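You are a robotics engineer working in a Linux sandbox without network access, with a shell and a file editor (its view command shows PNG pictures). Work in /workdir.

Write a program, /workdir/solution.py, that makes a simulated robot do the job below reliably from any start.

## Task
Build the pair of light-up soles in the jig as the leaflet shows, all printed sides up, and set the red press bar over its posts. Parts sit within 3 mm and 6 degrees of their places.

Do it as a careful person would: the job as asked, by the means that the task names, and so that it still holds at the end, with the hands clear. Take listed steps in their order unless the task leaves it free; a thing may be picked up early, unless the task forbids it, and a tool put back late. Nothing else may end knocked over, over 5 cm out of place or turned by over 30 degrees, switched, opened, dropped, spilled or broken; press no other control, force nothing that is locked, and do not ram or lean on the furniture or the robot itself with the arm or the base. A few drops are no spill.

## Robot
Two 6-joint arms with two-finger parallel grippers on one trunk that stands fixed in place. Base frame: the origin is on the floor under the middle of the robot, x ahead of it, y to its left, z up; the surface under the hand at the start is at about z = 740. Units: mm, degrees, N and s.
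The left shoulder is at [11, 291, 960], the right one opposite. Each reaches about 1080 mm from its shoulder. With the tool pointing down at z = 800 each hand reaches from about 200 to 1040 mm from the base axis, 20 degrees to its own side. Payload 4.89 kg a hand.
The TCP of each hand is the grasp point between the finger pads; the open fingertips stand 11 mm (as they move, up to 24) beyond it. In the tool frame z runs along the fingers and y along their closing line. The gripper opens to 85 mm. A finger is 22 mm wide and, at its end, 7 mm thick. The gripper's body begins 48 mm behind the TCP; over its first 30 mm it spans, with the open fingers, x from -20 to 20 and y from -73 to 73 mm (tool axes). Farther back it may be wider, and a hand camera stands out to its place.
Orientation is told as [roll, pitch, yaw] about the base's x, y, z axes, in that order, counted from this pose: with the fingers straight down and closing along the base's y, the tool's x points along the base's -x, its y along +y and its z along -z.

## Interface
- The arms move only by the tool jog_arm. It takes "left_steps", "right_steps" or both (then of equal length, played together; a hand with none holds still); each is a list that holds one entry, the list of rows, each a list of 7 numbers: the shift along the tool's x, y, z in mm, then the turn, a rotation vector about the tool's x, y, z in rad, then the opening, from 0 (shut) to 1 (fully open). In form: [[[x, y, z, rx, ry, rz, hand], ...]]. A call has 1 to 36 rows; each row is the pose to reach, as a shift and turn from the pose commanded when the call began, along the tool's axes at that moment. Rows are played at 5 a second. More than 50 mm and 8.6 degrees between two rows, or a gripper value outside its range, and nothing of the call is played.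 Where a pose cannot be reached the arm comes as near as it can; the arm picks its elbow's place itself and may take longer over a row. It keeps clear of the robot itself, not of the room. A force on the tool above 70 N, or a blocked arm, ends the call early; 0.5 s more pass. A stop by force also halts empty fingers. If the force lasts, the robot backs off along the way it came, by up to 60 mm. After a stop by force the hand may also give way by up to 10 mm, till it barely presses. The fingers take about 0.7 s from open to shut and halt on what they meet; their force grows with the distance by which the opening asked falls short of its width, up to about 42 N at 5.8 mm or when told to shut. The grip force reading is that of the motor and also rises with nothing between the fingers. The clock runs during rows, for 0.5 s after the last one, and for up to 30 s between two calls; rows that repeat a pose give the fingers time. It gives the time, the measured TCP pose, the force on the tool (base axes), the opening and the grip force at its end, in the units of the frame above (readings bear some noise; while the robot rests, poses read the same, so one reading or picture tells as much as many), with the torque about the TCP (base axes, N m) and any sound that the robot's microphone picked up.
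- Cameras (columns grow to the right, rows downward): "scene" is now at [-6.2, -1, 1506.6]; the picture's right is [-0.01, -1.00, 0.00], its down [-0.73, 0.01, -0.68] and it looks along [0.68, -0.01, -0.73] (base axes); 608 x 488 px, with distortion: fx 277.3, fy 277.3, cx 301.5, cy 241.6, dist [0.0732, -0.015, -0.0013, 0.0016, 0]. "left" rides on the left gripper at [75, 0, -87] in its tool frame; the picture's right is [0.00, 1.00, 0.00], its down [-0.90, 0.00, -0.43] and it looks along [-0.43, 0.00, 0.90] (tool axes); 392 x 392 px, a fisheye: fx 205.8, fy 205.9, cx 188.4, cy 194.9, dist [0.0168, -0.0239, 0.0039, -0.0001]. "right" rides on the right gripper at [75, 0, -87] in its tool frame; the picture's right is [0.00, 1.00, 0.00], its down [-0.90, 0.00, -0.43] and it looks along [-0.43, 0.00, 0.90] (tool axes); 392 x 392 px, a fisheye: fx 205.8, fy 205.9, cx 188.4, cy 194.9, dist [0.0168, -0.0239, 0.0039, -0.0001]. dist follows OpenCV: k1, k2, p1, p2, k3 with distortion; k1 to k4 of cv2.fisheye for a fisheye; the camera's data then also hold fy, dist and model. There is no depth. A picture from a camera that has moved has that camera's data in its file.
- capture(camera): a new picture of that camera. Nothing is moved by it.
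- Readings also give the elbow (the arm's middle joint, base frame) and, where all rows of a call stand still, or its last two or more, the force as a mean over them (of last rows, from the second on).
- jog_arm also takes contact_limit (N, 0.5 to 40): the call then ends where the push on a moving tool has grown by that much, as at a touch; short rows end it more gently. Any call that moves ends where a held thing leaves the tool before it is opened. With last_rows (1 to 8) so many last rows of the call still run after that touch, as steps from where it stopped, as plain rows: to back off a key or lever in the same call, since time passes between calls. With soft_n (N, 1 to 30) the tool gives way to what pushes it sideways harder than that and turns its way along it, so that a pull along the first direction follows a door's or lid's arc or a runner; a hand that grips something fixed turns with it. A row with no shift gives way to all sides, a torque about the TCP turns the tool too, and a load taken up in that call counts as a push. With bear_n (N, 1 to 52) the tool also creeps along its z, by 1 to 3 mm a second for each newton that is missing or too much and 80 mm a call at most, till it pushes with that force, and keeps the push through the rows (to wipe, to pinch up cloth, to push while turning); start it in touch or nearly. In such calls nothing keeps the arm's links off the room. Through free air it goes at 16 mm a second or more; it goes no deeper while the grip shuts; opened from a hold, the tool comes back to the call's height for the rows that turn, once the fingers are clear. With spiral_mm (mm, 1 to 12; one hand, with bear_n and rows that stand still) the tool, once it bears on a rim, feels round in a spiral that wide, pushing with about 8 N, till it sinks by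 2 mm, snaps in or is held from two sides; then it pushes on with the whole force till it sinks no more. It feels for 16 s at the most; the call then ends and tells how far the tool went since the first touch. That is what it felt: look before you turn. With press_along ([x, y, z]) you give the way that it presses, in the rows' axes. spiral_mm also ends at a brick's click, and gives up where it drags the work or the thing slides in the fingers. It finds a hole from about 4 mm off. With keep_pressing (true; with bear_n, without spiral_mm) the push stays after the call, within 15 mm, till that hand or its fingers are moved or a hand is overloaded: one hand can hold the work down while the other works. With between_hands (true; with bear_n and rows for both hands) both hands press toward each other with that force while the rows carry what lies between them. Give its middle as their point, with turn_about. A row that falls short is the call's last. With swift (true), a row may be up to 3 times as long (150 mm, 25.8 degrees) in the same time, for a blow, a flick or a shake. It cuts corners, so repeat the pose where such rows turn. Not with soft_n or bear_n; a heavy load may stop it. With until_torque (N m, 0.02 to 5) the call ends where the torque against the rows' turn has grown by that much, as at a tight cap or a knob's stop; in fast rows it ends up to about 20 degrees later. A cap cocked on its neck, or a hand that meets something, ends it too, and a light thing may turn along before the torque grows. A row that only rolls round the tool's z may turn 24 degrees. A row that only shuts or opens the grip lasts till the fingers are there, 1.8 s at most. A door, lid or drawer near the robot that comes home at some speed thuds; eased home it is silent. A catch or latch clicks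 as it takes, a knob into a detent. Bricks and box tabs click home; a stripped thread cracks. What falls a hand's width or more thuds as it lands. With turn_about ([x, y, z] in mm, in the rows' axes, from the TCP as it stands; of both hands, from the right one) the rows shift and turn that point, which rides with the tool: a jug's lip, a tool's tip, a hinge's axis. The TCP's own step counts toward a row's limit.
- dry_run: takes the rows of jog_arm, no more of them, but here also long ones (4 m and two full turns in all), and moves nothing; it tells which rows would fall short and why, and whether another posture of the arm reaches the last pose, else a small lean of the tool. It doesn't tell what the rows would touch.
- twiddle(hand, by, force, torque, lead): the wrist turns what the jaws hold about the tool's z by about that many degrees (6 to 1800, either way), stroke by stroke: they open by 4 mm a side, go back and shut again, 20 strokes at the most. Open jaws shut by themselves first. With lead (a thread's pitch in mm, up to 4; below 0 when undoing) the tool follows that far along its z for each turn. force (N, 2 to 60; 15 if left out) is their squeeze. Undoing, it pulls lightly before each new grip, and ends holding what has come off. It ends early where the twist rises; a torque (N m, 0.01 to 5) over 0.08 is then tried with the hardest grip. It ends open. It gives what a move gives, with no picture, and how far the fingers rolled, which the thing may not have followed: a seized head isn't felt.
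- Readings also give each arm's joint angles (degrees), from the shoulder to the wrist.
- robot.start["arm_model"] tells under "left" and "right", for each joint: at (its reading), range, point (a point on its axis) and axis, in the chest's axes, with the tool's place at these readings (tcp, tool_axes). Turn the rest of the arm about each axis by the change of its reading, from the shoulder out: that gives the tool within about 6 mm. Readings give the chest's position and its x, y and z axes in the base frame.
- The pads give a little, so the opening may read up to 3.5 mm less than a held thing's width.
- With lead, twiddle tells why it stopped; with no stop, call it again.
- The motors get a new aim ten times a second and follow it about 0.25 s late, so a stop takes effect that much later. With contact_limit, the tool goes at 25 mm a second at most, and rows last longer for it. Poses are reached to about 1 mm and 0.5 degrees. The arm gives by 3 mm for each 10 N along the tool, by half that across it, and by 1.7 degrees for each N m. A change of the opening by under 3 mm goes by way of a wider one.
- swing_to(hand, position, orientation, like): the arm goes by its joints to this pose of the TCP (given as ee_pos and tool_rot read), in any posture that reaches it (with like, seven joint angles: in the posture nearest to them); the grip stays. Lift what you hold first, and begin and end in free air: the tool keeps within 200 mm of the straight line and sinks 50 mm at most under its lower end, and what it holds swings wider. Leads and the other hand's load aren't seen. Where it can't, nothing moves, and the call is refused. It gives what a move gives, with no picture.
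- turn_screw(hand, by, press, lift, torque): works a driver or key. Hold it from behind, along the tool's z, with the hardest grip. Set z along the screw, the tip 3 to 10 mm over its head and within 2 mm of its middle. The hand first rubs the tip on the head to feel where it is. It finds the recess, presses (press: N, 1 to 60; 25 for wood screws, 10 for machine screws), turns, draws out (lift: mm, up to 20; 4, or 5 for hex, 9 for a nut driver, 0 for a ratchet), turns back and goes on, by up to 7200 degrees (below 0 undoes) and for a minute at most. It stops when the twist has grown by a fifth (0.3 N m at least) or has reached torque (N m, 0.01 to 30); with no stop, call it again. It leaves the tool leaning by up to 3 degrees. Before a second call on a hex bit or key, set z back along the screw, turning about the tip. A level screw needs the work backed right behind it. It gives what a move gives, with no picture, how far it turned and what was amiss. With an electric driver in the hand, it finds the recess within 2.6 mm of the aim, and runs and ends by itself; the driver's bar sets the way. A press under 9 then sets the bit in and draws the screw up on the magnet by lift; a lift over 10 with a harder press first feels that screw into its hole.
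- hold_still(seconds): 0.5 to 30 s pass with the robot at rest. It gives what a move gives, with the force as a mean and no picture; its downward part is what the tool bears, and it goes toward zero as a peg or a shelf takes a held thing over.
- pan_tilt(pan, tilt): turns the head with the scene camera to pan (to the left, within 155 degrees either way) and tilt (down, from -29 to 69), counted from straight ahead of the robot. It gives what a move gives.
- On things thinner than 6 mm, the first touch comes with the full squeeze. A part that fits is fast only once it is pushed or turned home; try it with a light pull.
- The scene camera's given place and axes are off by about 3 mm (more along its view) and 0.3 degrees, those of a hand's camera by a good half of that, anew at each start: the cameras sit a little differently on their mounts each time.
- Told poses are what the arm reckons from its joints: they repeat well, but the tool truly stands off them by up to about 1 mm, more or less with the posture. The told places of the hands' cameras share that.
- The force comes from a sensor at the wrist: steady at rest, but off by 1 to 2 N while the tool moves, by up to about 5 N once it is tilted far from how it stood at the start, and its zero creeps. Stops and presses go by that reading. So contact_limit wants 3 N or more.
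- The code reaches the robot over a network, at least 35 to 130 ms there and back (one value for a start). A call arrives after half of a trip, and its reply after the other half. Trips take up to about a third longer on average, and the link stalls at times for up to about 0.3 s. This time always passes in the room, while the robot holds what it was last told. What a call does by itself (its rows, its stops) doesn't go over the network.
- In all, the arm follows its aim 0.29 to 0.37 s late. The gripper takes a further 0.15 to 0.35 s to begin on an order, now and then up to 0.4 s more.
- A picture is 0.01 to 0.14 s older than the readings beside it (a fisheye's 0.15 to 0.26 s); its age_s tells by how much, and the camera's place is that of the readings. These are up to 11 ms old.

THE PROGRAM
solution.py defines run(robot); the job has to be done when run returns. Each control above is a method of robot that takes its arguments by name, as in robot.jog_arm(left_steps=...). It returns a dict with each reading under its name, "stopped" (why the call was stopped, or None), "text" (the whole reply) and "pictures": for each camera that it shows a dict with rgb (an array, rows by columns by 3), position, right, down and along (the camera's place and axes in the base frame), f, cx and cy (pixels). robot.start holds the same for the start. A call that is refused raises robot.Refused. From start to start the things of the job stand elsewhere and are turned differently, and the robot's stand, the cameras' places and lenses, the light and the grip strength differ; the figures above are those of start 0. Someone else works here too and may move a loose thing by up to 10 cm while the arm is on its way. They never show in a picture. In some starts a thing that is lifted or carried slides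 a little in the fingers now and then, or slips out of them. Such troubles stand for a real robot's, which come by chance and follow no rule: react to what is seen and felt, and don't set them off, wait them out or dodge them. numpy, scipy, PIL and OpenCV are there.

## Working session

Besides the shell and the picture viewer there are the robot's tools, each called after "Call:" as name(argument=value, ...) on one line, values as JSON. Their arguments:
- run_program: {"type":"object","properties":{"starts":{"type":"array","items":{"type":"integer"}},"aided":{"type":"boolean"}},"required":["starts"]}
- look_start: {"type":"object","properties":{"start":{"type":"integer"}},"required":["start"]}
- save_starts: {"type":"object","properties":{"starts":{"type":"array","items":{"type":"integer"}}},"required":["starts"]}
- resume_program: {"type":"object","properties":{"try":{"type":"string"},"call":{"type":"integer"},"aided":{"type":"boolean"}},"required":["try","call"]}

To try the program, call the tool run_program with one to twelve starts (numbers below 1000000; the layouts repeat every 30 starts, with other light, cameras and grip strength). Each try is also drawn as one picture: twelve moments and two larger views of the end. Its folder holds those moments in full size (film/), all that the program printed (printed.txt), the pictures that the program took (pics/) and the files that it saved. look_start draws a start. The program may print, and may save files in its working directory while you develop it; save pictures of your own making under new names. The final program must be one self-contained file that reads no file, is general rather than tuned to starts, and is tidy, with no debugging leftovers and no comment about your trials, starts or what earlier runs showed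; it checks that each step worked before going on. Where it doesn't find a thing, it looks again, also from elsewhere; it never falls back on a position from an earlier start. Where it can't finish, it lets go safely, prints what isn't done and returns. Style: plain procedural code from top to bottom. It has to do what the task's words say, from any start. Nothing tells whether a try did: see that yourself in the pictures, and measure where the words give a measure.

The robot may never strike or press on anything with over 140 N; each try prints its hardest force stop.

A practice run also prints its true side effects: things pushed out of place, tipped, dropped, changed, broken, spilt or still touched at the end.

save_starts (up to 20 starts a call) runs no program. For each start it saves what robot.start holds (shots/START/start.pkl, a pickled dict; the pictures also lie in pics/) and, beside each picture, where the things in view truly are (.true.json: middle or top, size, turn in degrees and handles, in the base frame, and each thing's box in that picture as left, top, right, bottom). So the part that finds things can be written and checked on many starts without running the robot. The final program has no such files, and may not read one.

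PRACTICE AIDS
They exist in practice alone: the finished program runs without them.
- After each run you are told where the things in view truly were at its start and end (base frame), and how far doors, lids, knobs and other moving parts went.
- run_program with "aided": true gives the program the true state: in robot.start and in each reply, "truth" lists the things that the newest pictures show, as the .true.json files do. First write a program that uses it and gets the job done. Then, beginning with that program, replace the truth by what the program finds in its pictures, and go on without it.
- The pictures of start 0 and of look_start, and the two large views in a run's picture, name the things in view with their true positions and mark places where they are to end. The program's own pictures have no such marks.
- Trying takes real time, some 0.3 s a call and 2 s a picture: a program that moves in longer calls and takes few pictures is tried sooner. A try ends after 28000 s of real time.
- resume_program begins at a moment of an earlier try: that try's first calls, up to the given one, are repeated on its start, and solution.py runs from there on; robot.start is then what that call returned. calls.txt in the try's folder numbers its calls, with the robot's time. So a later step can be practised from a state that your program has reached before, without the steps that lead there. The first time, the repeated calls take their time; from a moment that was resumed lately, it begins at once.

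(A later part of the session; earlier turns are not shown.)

Call:
run_program(starts=[3,9,12,16,27,1,4,6,8,10], aided=true)

```text
start 3: the program ran to its end; ended at 507 s after 283 calls; force stops 0; side effects: none; picture: runs/018_start3/film.png
truly, at the start (base frame, mm): left outsole middle [556.0, -99.0, 749.0], turned -90.0 degrees; light module middle [794.0, 212.0, 746.0], turned -88.0 degrees; arch support middle [735.0, 94.0, 746.0], turned 21.0 degrees; toe cushion middle [828.0, -303.0, 746.0], turned -17.0 degrees; left midsole middle [660.0, 454.0, 759.0], turned -60.0 degrees; left insole middle [549.0, -302.0, 758.0], turned -85.0 degrees; right outsole middle [585.0, 306.0, 749.0], turned 106.0 degrees; light module middle [726.0, 289.0, 746.0], turned -100.0 degrees; arch support middle [798.0, 106.0, 746.0], turned -1.0 degrees; toe cushion middle [520.0, -421.0, 746.0], turned 142.0 degrees; right midsole middle [538.0, -210.0, 759.0], turned -82.0 degrees; right insole middle [611.0, 533.0, 758.0], turned -57.0 degrees; press bar middle [759.0, -97.0, 752.0], turned 91.0 degrees; wooden rest middle [540.0, -256.0, 748.0], turned -83.0 degrees; leaflet middle [943.0, 138.0, 873.0], turned -90.0 degrees; wooden rest middle [633.0, 492.0, 748.0], turned -58.0 degrees
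truly, at the end (base frame, mm): left outsole middle [615.0, 153.0, 757.0], turned -90.0 degrees; light module middle [561.0, 152.0, 758.0], turned -90.0 degrees; arch support middle [605.0, 48.0, 758.0], turned -89.0 degrees; toe cushion middle [656.0, 48.0, 758.0], turned -16.0 degrees; left midsole middle [660.0, 454.0, 759.0], turned -60.0 degrees; left insole middle [549.0, -302.0, 758.0], turned -85.0 degrees; right outsole middle [616.0, 48.0, 757.0], turned -90.0 degrees; light module middle [562.0, 48.0, 758.0], turned 91.0 degrees; arch support middle [604.0, 152.0, 758.0], turned 89.0 degrees; toe cushion middle [655.0, 152.0, 758.0], turned -171.0 degrees; right midsole middle [538.0, -210.0, 759.0], turned -82.0 degrees; right insole middle [611.0, 533.0, 758.0], turned -57.0 degrees; press bar middle [759.0, -97.0, 752.0], turned 91.0 degrees; wooden rest middle [633.0, 492.0, 748.0], turned -58.0 degrees; wooden rest middle [540.0, -256.0, 748.0], turned -83.0 degrees
Not done: left midsole, right midsole, left insole, right insole, press bar
END [507s c283] 8 done; views 57 cpu 28

start 9: the program ran to its end; ended at 686 s after 332 calls; force stops 0; side effects: none; picture: runs/018_start9/film.png
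truly, at the start (base frame, mm): left outsole middle [551.0, -27.0, 749.0], turned -118.0 degrees; light module middle [873.0, 462.0, 746.0], turned -61.0 degrees; arch support middle [775.0, -175.0, 746.0], turned -41.0 degrees; toe cushion middle [953.0, -189.0, 746.0], turned 47.0 degrees; left midsole middle [683.0, 510.0, 759.0], turned -75.0 degrees; left insole middle [597.0, -268.0, 758.0], turned -108.0 degrees; right outsole middle [736.0, 364.0, 749.0], turned 108.0 degrees; light module middle [814.0, 247.0, 746.0], turned 99.0 degrees; arch support middle [876.0, -165.0, 746.0], turned 61.0 degrees; toe cushion middle [801.0, -234.0, 746.0], turned 163.0 degrees; right midsole middle [623.0, -179.0, 759.0], turned -105.0 degrees; right insole middle [657.0, 599.0, 758.0], turned -72.0 degrees; press bar middle [651.0, -385.0, 752.0], turned -14.0 degrees; wooden rest middle [607.0, -223.0, 748.0], turned -106.0 degrees
truly, at the end (base frame, mm): left outsole middle [665.0, 203.0, 757.0], turned -90.0 degrees; light module middle [611.0, 202.0, 758.0], turned -89.0 degrees; arch support middle [849.0, -18.0, 748.0], turned -29.0 degrees; toe cushion middle [953.0, -189.0, 746.0], turned 47.0 degrees; left midsole middle [683.0, 510.0, 759.0], turned -75.0 degrees; left insole middle [597.0, -268.0, 758.0], turned -108.0 degrees; right outsole middle [666.0, 98.0, 757.0], turned -90.0 degrees; light module middle [612.0, 98.0, 758.0], turned -89.0 degrees; arch support middle [876.0, -165.0, 746.0], turned 61.0 degrees; toe cushion middle [801.0, -234.0, 746.0], turned 163.0 degrees; right midsole middle [623.0, -179.0, 759.0], turned -105.0 degrees; right insole middle [657.0, 599.0, 758.0], turned -72.0 degrees; press bar middle [651.0, -385.0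, 752.0], turned -14.0 degrees; wooden rest middle [667.0, 554.0, 748.0], turned -73.0 degrees
Not done (dev) arch support [682s c331]
Not done: left arch support, right arch support, left toe cushion, right toe cushion, left midsole, right midsole, left insole, right insole, press bar
END [686s c332] 4 done; views 79 cpu 37

start 12: the program ran to its end; ended at 590 s after 323 calls; force stops 0; side effects: none; picture: runs/018_start12/film.png
truly, at the start (base frame, mm): left outsole middle [675.0, 67.0, 749.0], turned -109.0 degrees; light module middle [605.0, 691.0, 746.0], turned -86.0 degrees; arch support middle [929.0, 87.0, 746.0], turned -123.0 degrees; toe cushion middle [872.0, -74.0, 746.0], turned -56.0 degrees; left midsole middle [742.0, 559.0, 759.0], turned -96.0 degrees; left insole middle [738.0, -165.0, 758.0], turned -96.0 degrees; right outsole middle [711.0, 428.0, 749.0], turned -99.0 degrees; light module middle [850.0, 295.0, 746.0], turned 136.0 degrees; arch support middle [917.0, 267.0, 746.0], turned 86.0 degrees; toe cushion middle [1000.0, 9.0, 746.0], turned 80.0 degrees; right midsole middle [745.0, -72.0, 759.0], turned -93.0 degrees; right insole middle [748.0, 651.0, 758.0], turned -93.0 degrees; press bar middle [709.0, -263.0, 752.0], turned 170.0 degrees; wooden rest middle [738.0, -118.0, 748.0], turned -94.0 degrees
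truly, at the end (base frame, mm): left outsole middle [715.0, 302.0, 757.0], turned -90.0 degrees; light module middle [662.0, 198.0, 758.0], turned -89.0 degrees; arch support middle [704.0, 302.0, 758.0], turned 90.0 degrees; toe cushion middle [755.0, 302.0, 758.0], turned -64.0 degrees; left midsole middle [742.0, 559.0, 759.0], turned -96.0 degrees; left insole middle [738.0, -165.0, 758.0], turned -96.0 degrees; right outsole middle [716.0, 197.0, 757.0], turned -90.0 degrees; light module middle [661.0, 302.0, 758.0], turned 91.0 degrees; arch support middle [704.0, 198.0, 758.0], turned 90.0 degrees; toe cushion middle [756.0, 198.0, 758.0], turned 155.0 degrees; right midsole middle [745.0, -72.0, 759.0], turned -93.0 degrees; right insole middle [748.0, 651.0, 758.0], turned -93.0 degrees; press bar middle [709.0, -263.0, 752.0], turned 170.0 degrees; wooden rest middle [742.0, 605.0, 748.0], turned -94.0 degrees
Not done: left midsole, right midsole, left insole, right insole, press bar
END [590s c323] 8 done; views 65 cpu 32

start 16: the program ran to its end; ended at 587 s after 310 calls; force stops 0; side effects: none; picture: runs/018_start16/film.png
truly, at the start (base frame, mm): left outsole middle [579.0, 33.0, 749.0], turned -96.0 degrees; light module middle [792.0, 272.0, 746.0], turned -75.0 degrees; arch support middle [790.0, -81.0, 746.0], turned 110.0 degrees; toe cushion middle [787.0, 132.0, 746.0], turned -146.0 degrees; left midsole middle [567.0, 507.0, 759.0], turned -116.0 degrees; left insole middle [532.0, -183.0, 758.0], turned -110.0 degrees; right outsole middle [813.0, 490.0, 749.0], turned 1.0 degrees; light module middle [857.0, 347.0, 746.0], turned -140.0 degrees; arch support middle [707.0, -210.0, 746.0], turned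 -130.0 degrees; toe cushion middle [989.0, -101.0, 746.0], turned -1.0 degrees; right midsole middle [561.0, -95.0, 759.0], turned -107.0 degrees; right insole middle [605.0, 592.0, 758.0], turned -113.0 degrees; press bar middle [579.0, -358.0, 752.0], turned -28.0 degrees; wooden rest middle [544.0, -138.0, 748.0], turned -108.0 degrees
truly, at the end (base frame, mm): left outsole middle [666.0, 253.0, 757.0], turned -90.0 degrees; light module middle [612.0, 252.0, 758.0], turned -89.0 degrees; arch support middle [655.0, 148.0, 758.0], turned 90.0 degrees; toe cushion middle [706.0, 252.0, 758.0], turned 3.0 degrees; left midsole middle [567.0, 507.0, 759.0], turned -116.0 degrees; left insole middle [532.0, -183.0, 758.0], turned -110.0 degrees; right outsole middle [666.0, 147.0, 757.0], turned -90.0 degrees; light module middle [612.0, 148.0, 758.0], turned 91.0 degrees; arch support middle [655.0, 252.0, 758.0], turned -90.0 degrees; toe cushion middle [706.0, 148.0, 758.0], turned 74.0 degrees; right midsole middle [561.0, -95.0, 759.0], turned -107.0 degrees; right insole middle [605.0, 592.0, 758.0], turned -113.0 degrees; press bar middle [579.0, -358.0, 752.0], turned -28.0 degrees; wooden rest middle [584.0, 551.0, 748.0], turned -114.0 degrees
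Not done: left midsole, right midsole, left insole, right insole, press bar
END [587s c310] 8 done; views 62 cpu 27

start 27: the program ran to its end; ended at 396 s after 232 calls; force stops 0; side effects: none; picture: runs/018_start27/film.png
truly, at the start (base frame, mm): left outsole middle [618.0, -129.0, 749.0], turned -87.0 degrees; light module middle [602.0, 600.0, 746.0], turned -161.0 degrees; arch support middle [696.0, -51.0, 746.0], turned -59.0 degrees; toe cushion middle [974.0, -229.0, 746.0], turned -163.0 degrees; left midsole middle [615.0, 395.0, 759.0], turned -93.0 degrees; left insole middle [603.0, -343.0, 758.0], turned -101.0 degrees; right outsole middle [837.0, 511.0, 749.0], turned -33.0 degrees; light module middle [529.0, 279.0, 746.0], turned -174.0 degrees; arch support middle [789.0, -87.0, 746.0], turned 155.0 degrees; toe cushion middle [802.0, -209.0, 746.0], turned 47.0 degrees; right midsole middle [618.0, -251.0, 759.0], turned -98.0 degrees; right insole middle [617.0, 488.0, 758.0], turned -90.0 degrees; press bar middle [597.0, -456.0, 752.0], turned 16.0 degrees; wooden rest middle [607.0, -297.0, 748.0], turned -99.0 degrees; wooden rest middle [613.0, 442.0, 748.0], turned -91.0 degrees
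truly, at the end (base frame, mm): left outsole middle [615.0, 152.0, 757.0], turned -90.0 degrees; light module middle [582.0, 364.0, 749.0], turned 88.0 degrees; arch support middle [696.0, -51.0, 746.0], turned -59.0 degrees; toe cushion middle [974.0, -229.0, 746.0], turned -163.0 degrees; left midsole middle [614.0, 407.0, 759.0], turned -94.0 degrees; left insole middle [603.0, -343.0, 758.0], turned -101.0 degrees; right outsole middle [615.0, 47.0, 757.0], turned -90.0 degrees; light module middle [561.0, 152.0, 758.0], turned -89.0 degrees; arch support middle [789.0, -87.0, 746.0], turned 155.0 degrees; toe cushion middle [802.0, -209.0, 746.0], turned 47.0 degrees; right midsole middle [618.0, -251.0, 759.0], turned -98.0 degrees; right insole middle [619.0, 498.0, 758.0], turned -91.0 degrees; press bar middle [597.0, -456.0, 752.0], turned 16.0 degrees; wooden rest middle [614.0, 452.0, 748.0], turned -93.0 degrees; wooden rest middle [607.0, -297.0, 748.0], turned -99.0 degrees
Not done (dev) light module [393s c231]
Not done: right light module, left arch support, right arch support, left toe cushion, right toe cushion, left midsole, right midsole, left insole, right insole, press bar
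END [396s c232] 3 done; views 60 cpu 13

start 1: the program ran to its end; ended at 887 s after 529 calls; force stops 0; side effects: none; picture: runs/018_start1/film.png
truly, at the start (base frame, mm): left outsole middle [654.0, -45.0, 749.0], turned -74.0 degrees; light module middle [494.0, 235.0, 746.0], turned 177.0 degrees; arch support middle [733.0, -183.0, 746.0], turned 91.0 degrees; toe cushion middle [883.0, -123.0, 746.0], turned -37.0 degrees; left midsole middle [532.0, 480.0, 759.0], turned -99.0 degrees; left insole middle [593.0, -263.0, 758.0], turned -87.0 degrees; right outsole middle [705.0, 353.0, 749.0], turned -99.0 degrees; light module middle [692.0, 441.0, 746.0], turned 42.0 degrees; arch support middle [759.0, -236.0, 746.0], turned 75.0 degrees; toe cushion middle [936.0, -237.0, 746.0], turned -54.0 degrees; right midsole middle [585.0, -171.0, 759.0], turned -84.0 degrees; right insole middle [545.0, 572.0, 758.0], turned -96.0 degrees; press bar middle [684.0, -387.0, 752.0], turned -164.0 degrees; wooden rest middle [586.0, -217.0, 748.0], turned -85.0 degrees; leaflet middle [944.0, 207.0, 873.0], turned -88.0 degrees; wooden rest middle [536.0, 527.0, 748.0], turned -98.0 degrees
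truly, at the end (base frame, mm): left outsole middle [615.0, 202.0, 757.0], turned -90.0 degrees; light module middle [561.0, 202.0, 758.0], turned 90.0 degrees; arch support middle [604.0, 202.0, 758.0], turned 90.0 degrees; toe cushion middle [883.0, -123.0, 746.0], turned -37.0 degrees; left midsole middle [532.0, 480.0, 759.0], turned -99.0 degrees; left insole middle [593.0, -263.0, 758.0], turned -87.0 degrees; right outsole middle [615.0, 98.0, 757.0], turned -90.0 degrees; light module middle [561.0, 98.0, 758.0], turned 90.0 degrees; arch support middle [641.0, 30.0, 759.0], turned -91.0 degrees; toe cushion middle [936.0, -237.0, 746.0], turned -54.0 degrees; right midsole middle [585.0, -171.0, 759.0], turned -84.0 degrees; right insole middle [545.0, 572.0, 758.0], turned -96.0 degrees; press bar middle [684.0, -387.0, 752.0], turned -164.0 degrees; wooden rest middle [536.0, 527.0, 748.0], turned -98.0 degrees
Not done (dev) arch support [884s c528]
Not done: right arch support, left toe cushion, right toe cushion, left midsole, right midsole, left insole, right insole, press bar
END [887s c529] 5 done; views 183 cpu 92

start 4: the program ran to its end; ended at 1167 s after 743 calls; force stops 0; side effects: none; picture: runs/018_start4/film.png
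truly, at the start (base frame, mm): left outsole middle [660.0, 25.0, 749.0], turned 94.0 degrees; light module middle [851.0, 360.0, 746.0], turned 66.0 degrees; arch support middle [835.0, -14.0, 746.0], turned -147.0 degrees; toe cushion middle [926.0, -105.0, 746.0], turned 85.0 degrees; left midsole middle [633.0, 549.0, 759.0], turned -91.0 degrees; left insole middle [666.0, -192.0, 758.0], turned -72.0 degrees; right outsole middle [531.0, 394.0, 749.0], turned -114.0 degrees; light module middle [884.0, 562.0, 746.0], turned -18.0 degrees; arch support middle [878.0, 143.0, 746.0], turned -9.0 degrees; toe cushion middle [628.0, -381.0, 746.0], turned 4.0 degrees; right midsole middle [634.0, -104.0, 759.0], turned -69.0 degrees; right insole middle [632.0, 642.0, 758.0], turned -88.0 degrees; press bar middle [640.0, -297.0, 752.0], turned 1.0 degrees; wooden rest middle [647.0, -149.0, 748.0], turned -70.0 degrees
truly, at the end (base frame, mm): left outsole middle [715.0, 252.0, 757.0], turned -90.0 degrees; light module middle [661.0, 252.0, 758.0], turned 91.0 degrees; arch support middle [734.0, 153.0, 765.0], turned -124.0 degrees; toe cushion middle [926.0, -105.0, 746.0], turned 85.0 degrees; left midsole middle [633.0, 549.0, 759.0], turned -91.0 degrees; left insole middle [666.0, -192.0, 758.0], turned -72.0 degrees; right outsole middle [715.0, 147.0, 757.0], turned -90.0 degrees; light module middle [661.0, 148.0, 758.0], turned -88.0 degrees; arch support middle [705.0, 252.0, 758.0], turned 91.0 degrees; toe cushion middle [628.0, -381.0, 746.0], turned 4.0 degrees; right midsole middle [634.0, -104.0, 759.0], turned -69.0 degrees; right insole middle [632.0, 642.0, 758.0], turned -88.0 degrees; press bar middle [640.0, -297.0, 752.0], turned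 1.0 degrees; wooden rest middle [630.0, 596.0, 748.0], turned -89.0 degrees
Not done (dev) arch support [1163s c742]
Not done: right arch support, left toe cushion, right toe cushion, left midsole, right midsole, left insole, right insole, press bar
END [1167s c743] 5 done; views 307 cpu 164

start 6: the program ran to its end; ended at 605 s after 302 calls; force stops 0; side effects: none; picture: runs/018_start6/film.png
truly, at the start (base frame, mm): left outsole middle [597.0, 18.0, 749.0], turned -98.0 degrees; light module middle [680.0, 371.0, 746.0], turned -115.0 degrees; arch support middle [738.0, 24.0, 746.0], turned -53.0 degrees; toe cushion middle [836.0, -72.0, 746.0], turned -176.0 degrees; left midsole middle [487.0, 501.0, 759.0], turned -80.0 degrees; left insole middle [569.0, -195.0, 758.0], turned -102.0 degrees; right outsole middle [462.0, 360.0, 749.0], turned 103.0 degrees; light module middle [643.0, 613.0, 746.0], turned 148.0 degrees; arch support middle [746.0, -202.0, 746.0], turned 124.0 degrees; toe cushion middle [824.0, -215.0, 746.0], turned 60.0 degrees; right midsole middle [586.0, -104.0, 759.0], turned -99.0 degrees; right insole middle [468.0, 592.0, 758.0], turned -77.0 degrees; press bar middle [665.0, -344.0, 752.0], turned 28.0 degrees; wooden rest middle [574.0, -149.0, 748.0], turned -101.0 degrees
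truly, at the end (base frame, mm): left outsole middle [615.0, 252.0, 757.0], turned -90.0 degrees; light module middle [561.0, 252.0, 758.0], turned -90.0 degrees; arch support middle [614.0, 235.0, 763.0], turned -96.0 degrees; toe cushion middle [656.0, 148.0, 758.0], turned 170.0 degrees; left midsole middle [487.0, 501.0, 759.0], turned -80.0 degrees; left insole middle [569.0, -195.0, 758.0], turned -102.0 degrees; right outsole middle [616.0, 147.0, 757.0], turned -90.0 degrees; light module middle [562.0, 148.0, 758.0], turned -89.0 degrees; arch support middle [605.0, 148.0, 758.0], turned 90.0 degrees; toe cushion middle [655.0, 251.0, 758.0], turned 130.0 degrees; right midsole middle [586.0, -104.0, 759.0], turned -99.0 degrees; right insole middle [468.0, 592.0, 758.0], turned -77.0 degrees; press bar middle [665.0, -344.0, 752.0], turned 28.0 degrees; wooden rest middle [474.0, 546.0, 748.0], turned -78.0 degrees; green last middle [620.0, -870.0, 773.0], turned -102.0 degrees
Not done: left midsole, right midsole, left insole, right insole, press bar
END [605s c302] 8 done; views 59 cpu 27

start 8: the program ran to its end; ended at 669 s after 402 calls; force stops 0; side effects: none; picture: runs/018_start8/film.png
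truly, at the start (base frame, mm): left outsole middle [550.0, -77.0, 749.0], turned -108.0 degrees; light module middle [735.0, 278.0, 746.0], turned 39.0 degrees; arch support middle [495.0, 62.0, 746.0], turned -150.0 degrees; toe cushion middle [719.0, -132.0, 746.0], turned -37.0 degrees; left midsole middle [560.0, 435.0, 759.0], turned -106.0 degrees; left insole middle [543.0, -292.0, 758.0], turned -85.0 degrees; right outsole middle [529.0, 268.0, 749.0], turned -82.0 degrees; light module middle [676.0, 264.0, 746.0], turned 161.0 degrees; arch support middle [782.0, -308.0, 746.0], turned 86.0 degrees; toe cushion middle [621.0, -455.0, 746.0], turned 125.0 degrees; right midsole middle [533.0, -200.0, 759.0], turned -82.0 degrees; right insole middle [583.0, 525.0, 758.0], turned -103.0 degrees; press bar middle [640.0, -390.0, 752.0], turned 0.0 degrees; wooden rest middle [535.0, -246.0, 748.0], turned -84.0 degrees; leaflet middle [926.0, 29.0, 873.0], turned -95.0 degrees
truly, at the end (base frame, mm): left outsole middle [615.0, 152.0, 757.0], turned -89.0 degrees; light module middle [561.0, 151.0, 758.0], turned 91.0 degrees; arch support middle [604.0, 152.0, 758.0], turned 90.0 degrees; toe cushion middle [719.0, -132.0, 746.0], turned -37.0 degrees; left midsole middle [560.0, 435.0, 759.0], turned -106.0 degrees; left insole middle [543.0, -292.0, 758.0], turned -85.0 degrees; right outsole middle [615.0, 47.0, 757.0], turned -90.0 degrees; light module middle [561.0, 48.0, 758.0], turned 91.0 degrees; arch support middle [612.0, 99.0, 761.0], turned -109.0 degrees; toe cushion middle [621.0, -455.0, 746.0], turned 125.0 degrees; right midsole middle [533.0, -200.0, 759.0], turned -82.0 degrees; right insole middle [583.0, 525.0, 758.0], turned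 -103.0 degrees; press bar middle [640.0, -390.0, 752.0], turned 0.0 degrees; wooden rest middle [569.0, 481.0, 748.0], turned -104.0 degrees; wooden rest middle [535.0, -246.0, 748.0], turned -84.0 degrees
Not done (dev) arch support [666s c401]
Not done: right arch support, left toe cushion, right toe cushion, left midsole, right midsole, left insole, right insole, press bar
END [669s c402] 5 done; views 138 cpu 74

start 10: the program ran to its end; ended at 579 s after 315 calls; force stops 0; side effects: none; picture: runs/018_start10/film.png
truly, at the start (base frame, mm): left outsole middle [628.0, -24.0, 749.0], turned -102.0 degrees; light module middle [803.0, 448.0, 746.0], turned 150.0 degrees; arch support middle [758.0, 61.0, 746.0], turned -136.0 degrees; toe cushion middle [808.0, -52.0, 746.0], turned -35.0 degrees; left midsole middle [563.0, 492.0, 759.0], turned -96.0 degrees; left insole middle [606.0, -247.0, 758.0], turned -96.0 degrees; right outsole middle [671.0, 345.0, 749.0], turned -98.0 degrees; light module middle [748.0, 259.0, 746.0], turned 82.0 degrees; arch support middle [818.0, -236.0, 746.0], turned 66.0 degrees; toe cushion middle [779.0, -185.0, 746.0], turned -16.0 degrees; right midsole middle [613.0, -154.0, 759.0], turned -93.0 degrees; right insole middle [570.0, 584.0, 758.0], turned -93.0 degrees; press bar middle [464.0, -382.0, 752.0], turned -27.0 degrees; wooden rest middle [563.0, 538.0, 748.0], turned -94.0 degrees; leaflet middle [962.0, 177.0, 873.0], turned -90.0 degrees; wooden rest middle [606.0, -200.0, 748.0], turned -94.0 degrees
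truly, at the end (base frame, mm): left outsole middle [616.0, 202.0, 757.0], turned -90.0 degrees; light module middle [562.0, 98.0, 758.0], turned 91.0 degrees; arch support middle [604.0, 98.0, 758.0], turned 90.0 degrees; toe cushion middle [656.0, 98.0, 758.0], turned -50.0 degrees; left midsole middle [563.0, 492.0, 759.0], turned -96.0 degrees; left insole middle [606.0, -247.0, 758.0], turned -96.0 degrees; right outsole middle [616.0, 97.0, 757.0], turned -90.0 degrees; light module middle [562.0, 202.0, 758.0], turned 90.0 degrees; arch support middle [605.0, 202.0, 758.0], turned 90.0 degrees; toe cushion middle [656.0, 202.0, 758.0], turned 25.0 degrees; right midsole middle [613.0, -154.0, 759.0], turned -93.0 degrees; right insole middle [570.0, 584.0, 758.0], turned -93.0 degrees; press bar middle [464.0, -382.0, 752.0], turned -27.0 degrees; wooden rest middle [563.0, 538.0, 748.0], turned -94.0 degrees
Not done: left midsole, right midsole, left insole, right insole, press bar
END [579s c315] 8 done; views 64 cpu 37
```

```bash
cd /workdir && ls && wc -l src/*.py && cat build.sh after.sh lg.sh ev.sh
```

```text
X.pkl
after.sh
build.sh
camlib.py
core.py
ed.py
ev.sh
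lg.sh
lib0.py
modelfit.py
mont.py
ov.py
per.py
pics
runs
shots
show.py
solution.py
src
src_bak016
start0
stats.py
t_adj.py
t_arch.py
t_arch2.py
t_arch3.py
t_arch4.py
t_blot.py
t_close.py
t_col.py
t_dims.py
t_disc.py
t_held.py
t_id.py
t_jigarch.py
t_jigarch2.py
t_jigarch3.py
t_mask.py
t_plan.py
t_plan2.py
t_print.py
t_scene.py
t_where.py
truth.py
v
why.sh
  212 src/a_shapes.py
  262 src/b_sight.py
  196 src/c_arms.py
  225 src/d_find.py
  644 src/e_work.py
   37 src/x_aim.py
   27 src/x_ins.py
   92 src/z_dev.py
 1695 total
#!/bin/bash
# build.sh dev|final [mode]
cd /workdir
cat src/a_shapes.py src/b_sight.py src/c_arms.py src/d_find.py src/e_work.py > core.py
if [ "$1" = dev ]; then (cat core.py; echo "EXTRA_LOG = (); MODE = '$2'"; cat src/z_dev.py) > solution.py; else cp core.py solution.py; fi
python3 -c "import ast,sys; ast.parse(open('/workdir/solution.py').read())" && echo built
#!/bin/bash
# after.sh RUN_START N : key lines after the last DROP
f=$(ls -d /workdir/runs/$1)/log.txt; n=$(grep -n DROP $f | tail -1 | cut -d: -f1)
tail -n +$n $f | grep -E "identify|find_blotch|grasp |> salvage|salvage  ->|> set_down|is_seated|inspect  -> \{|truth|insert  ->|STOP" | grep -v "truth \[\]" | sed -E 's/ c[0-9]+\]/]/; s/\.([0-9])[0-9]/.\1/g; s/ T \[[^]]*\]//; s/light module/mod/; s/arch support/arch/; s/toe cushion/cush/; s/ kind=.*//; s/want.*gap/gap/' | awk '/truth/ { if ($0==lt) next; lt=$0 } {print}' | tr -s ' ' | cut -c1-135 | head -${2:-20}
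#!/bin/bash
# lg.sh RUN_START from to [f]
d=$(ls -d /workdir/runs/$1); f=$d/log.txt; [ -f $f ] || f=$d/printed.txt
awk -v a=$2 -v b=$3 '{ if (match($0, /^\[[0-9]+s c[0-9]+\]/)) { t=substr($0,2)+0 } if (t>=a && t<=b) print }' $f | grep -v '^\.\.\.' | grep -v "build_in  ->" | { if [ -z "$4" ]; then grep -v '^        fit'; else cat; fi; } | sed 's/ T \[[^]]*\]//; s/stopped in row [0-9]* ([a-z]* hand)//' | cut -c1-${W:-200}
#!/bin/bash
# ev.sh RUN : unusual events
for d in $(ls -d /workdir/runs/$1*| sort -V); do echo "== $(basename $d)"; awk '{ if (match($0, /^\[[0-9]+s c[0-9]+\]/)) t=substr($0,1,RLENGTH) }
 /left the tool/ {print t, "SLIP", $2, $4,$5,$6; next}
 /NOTE|out of reach/ {print t, substr($0,1,170); next}
 /move .* STOP/ && !/touch STOP/ {print t, substr($0,7,190); next}
 /identify .*None|grasp .*None|measure_held .*None|insert .*False|is_seated .*False|calibrate.*False|> set_down|> turn_over|survey/ {if (!/\[[0-9]s c/) print substr($0,1,90); next}
 /spiral/ {print t, "spiral"}' $d/log.txt; done
```

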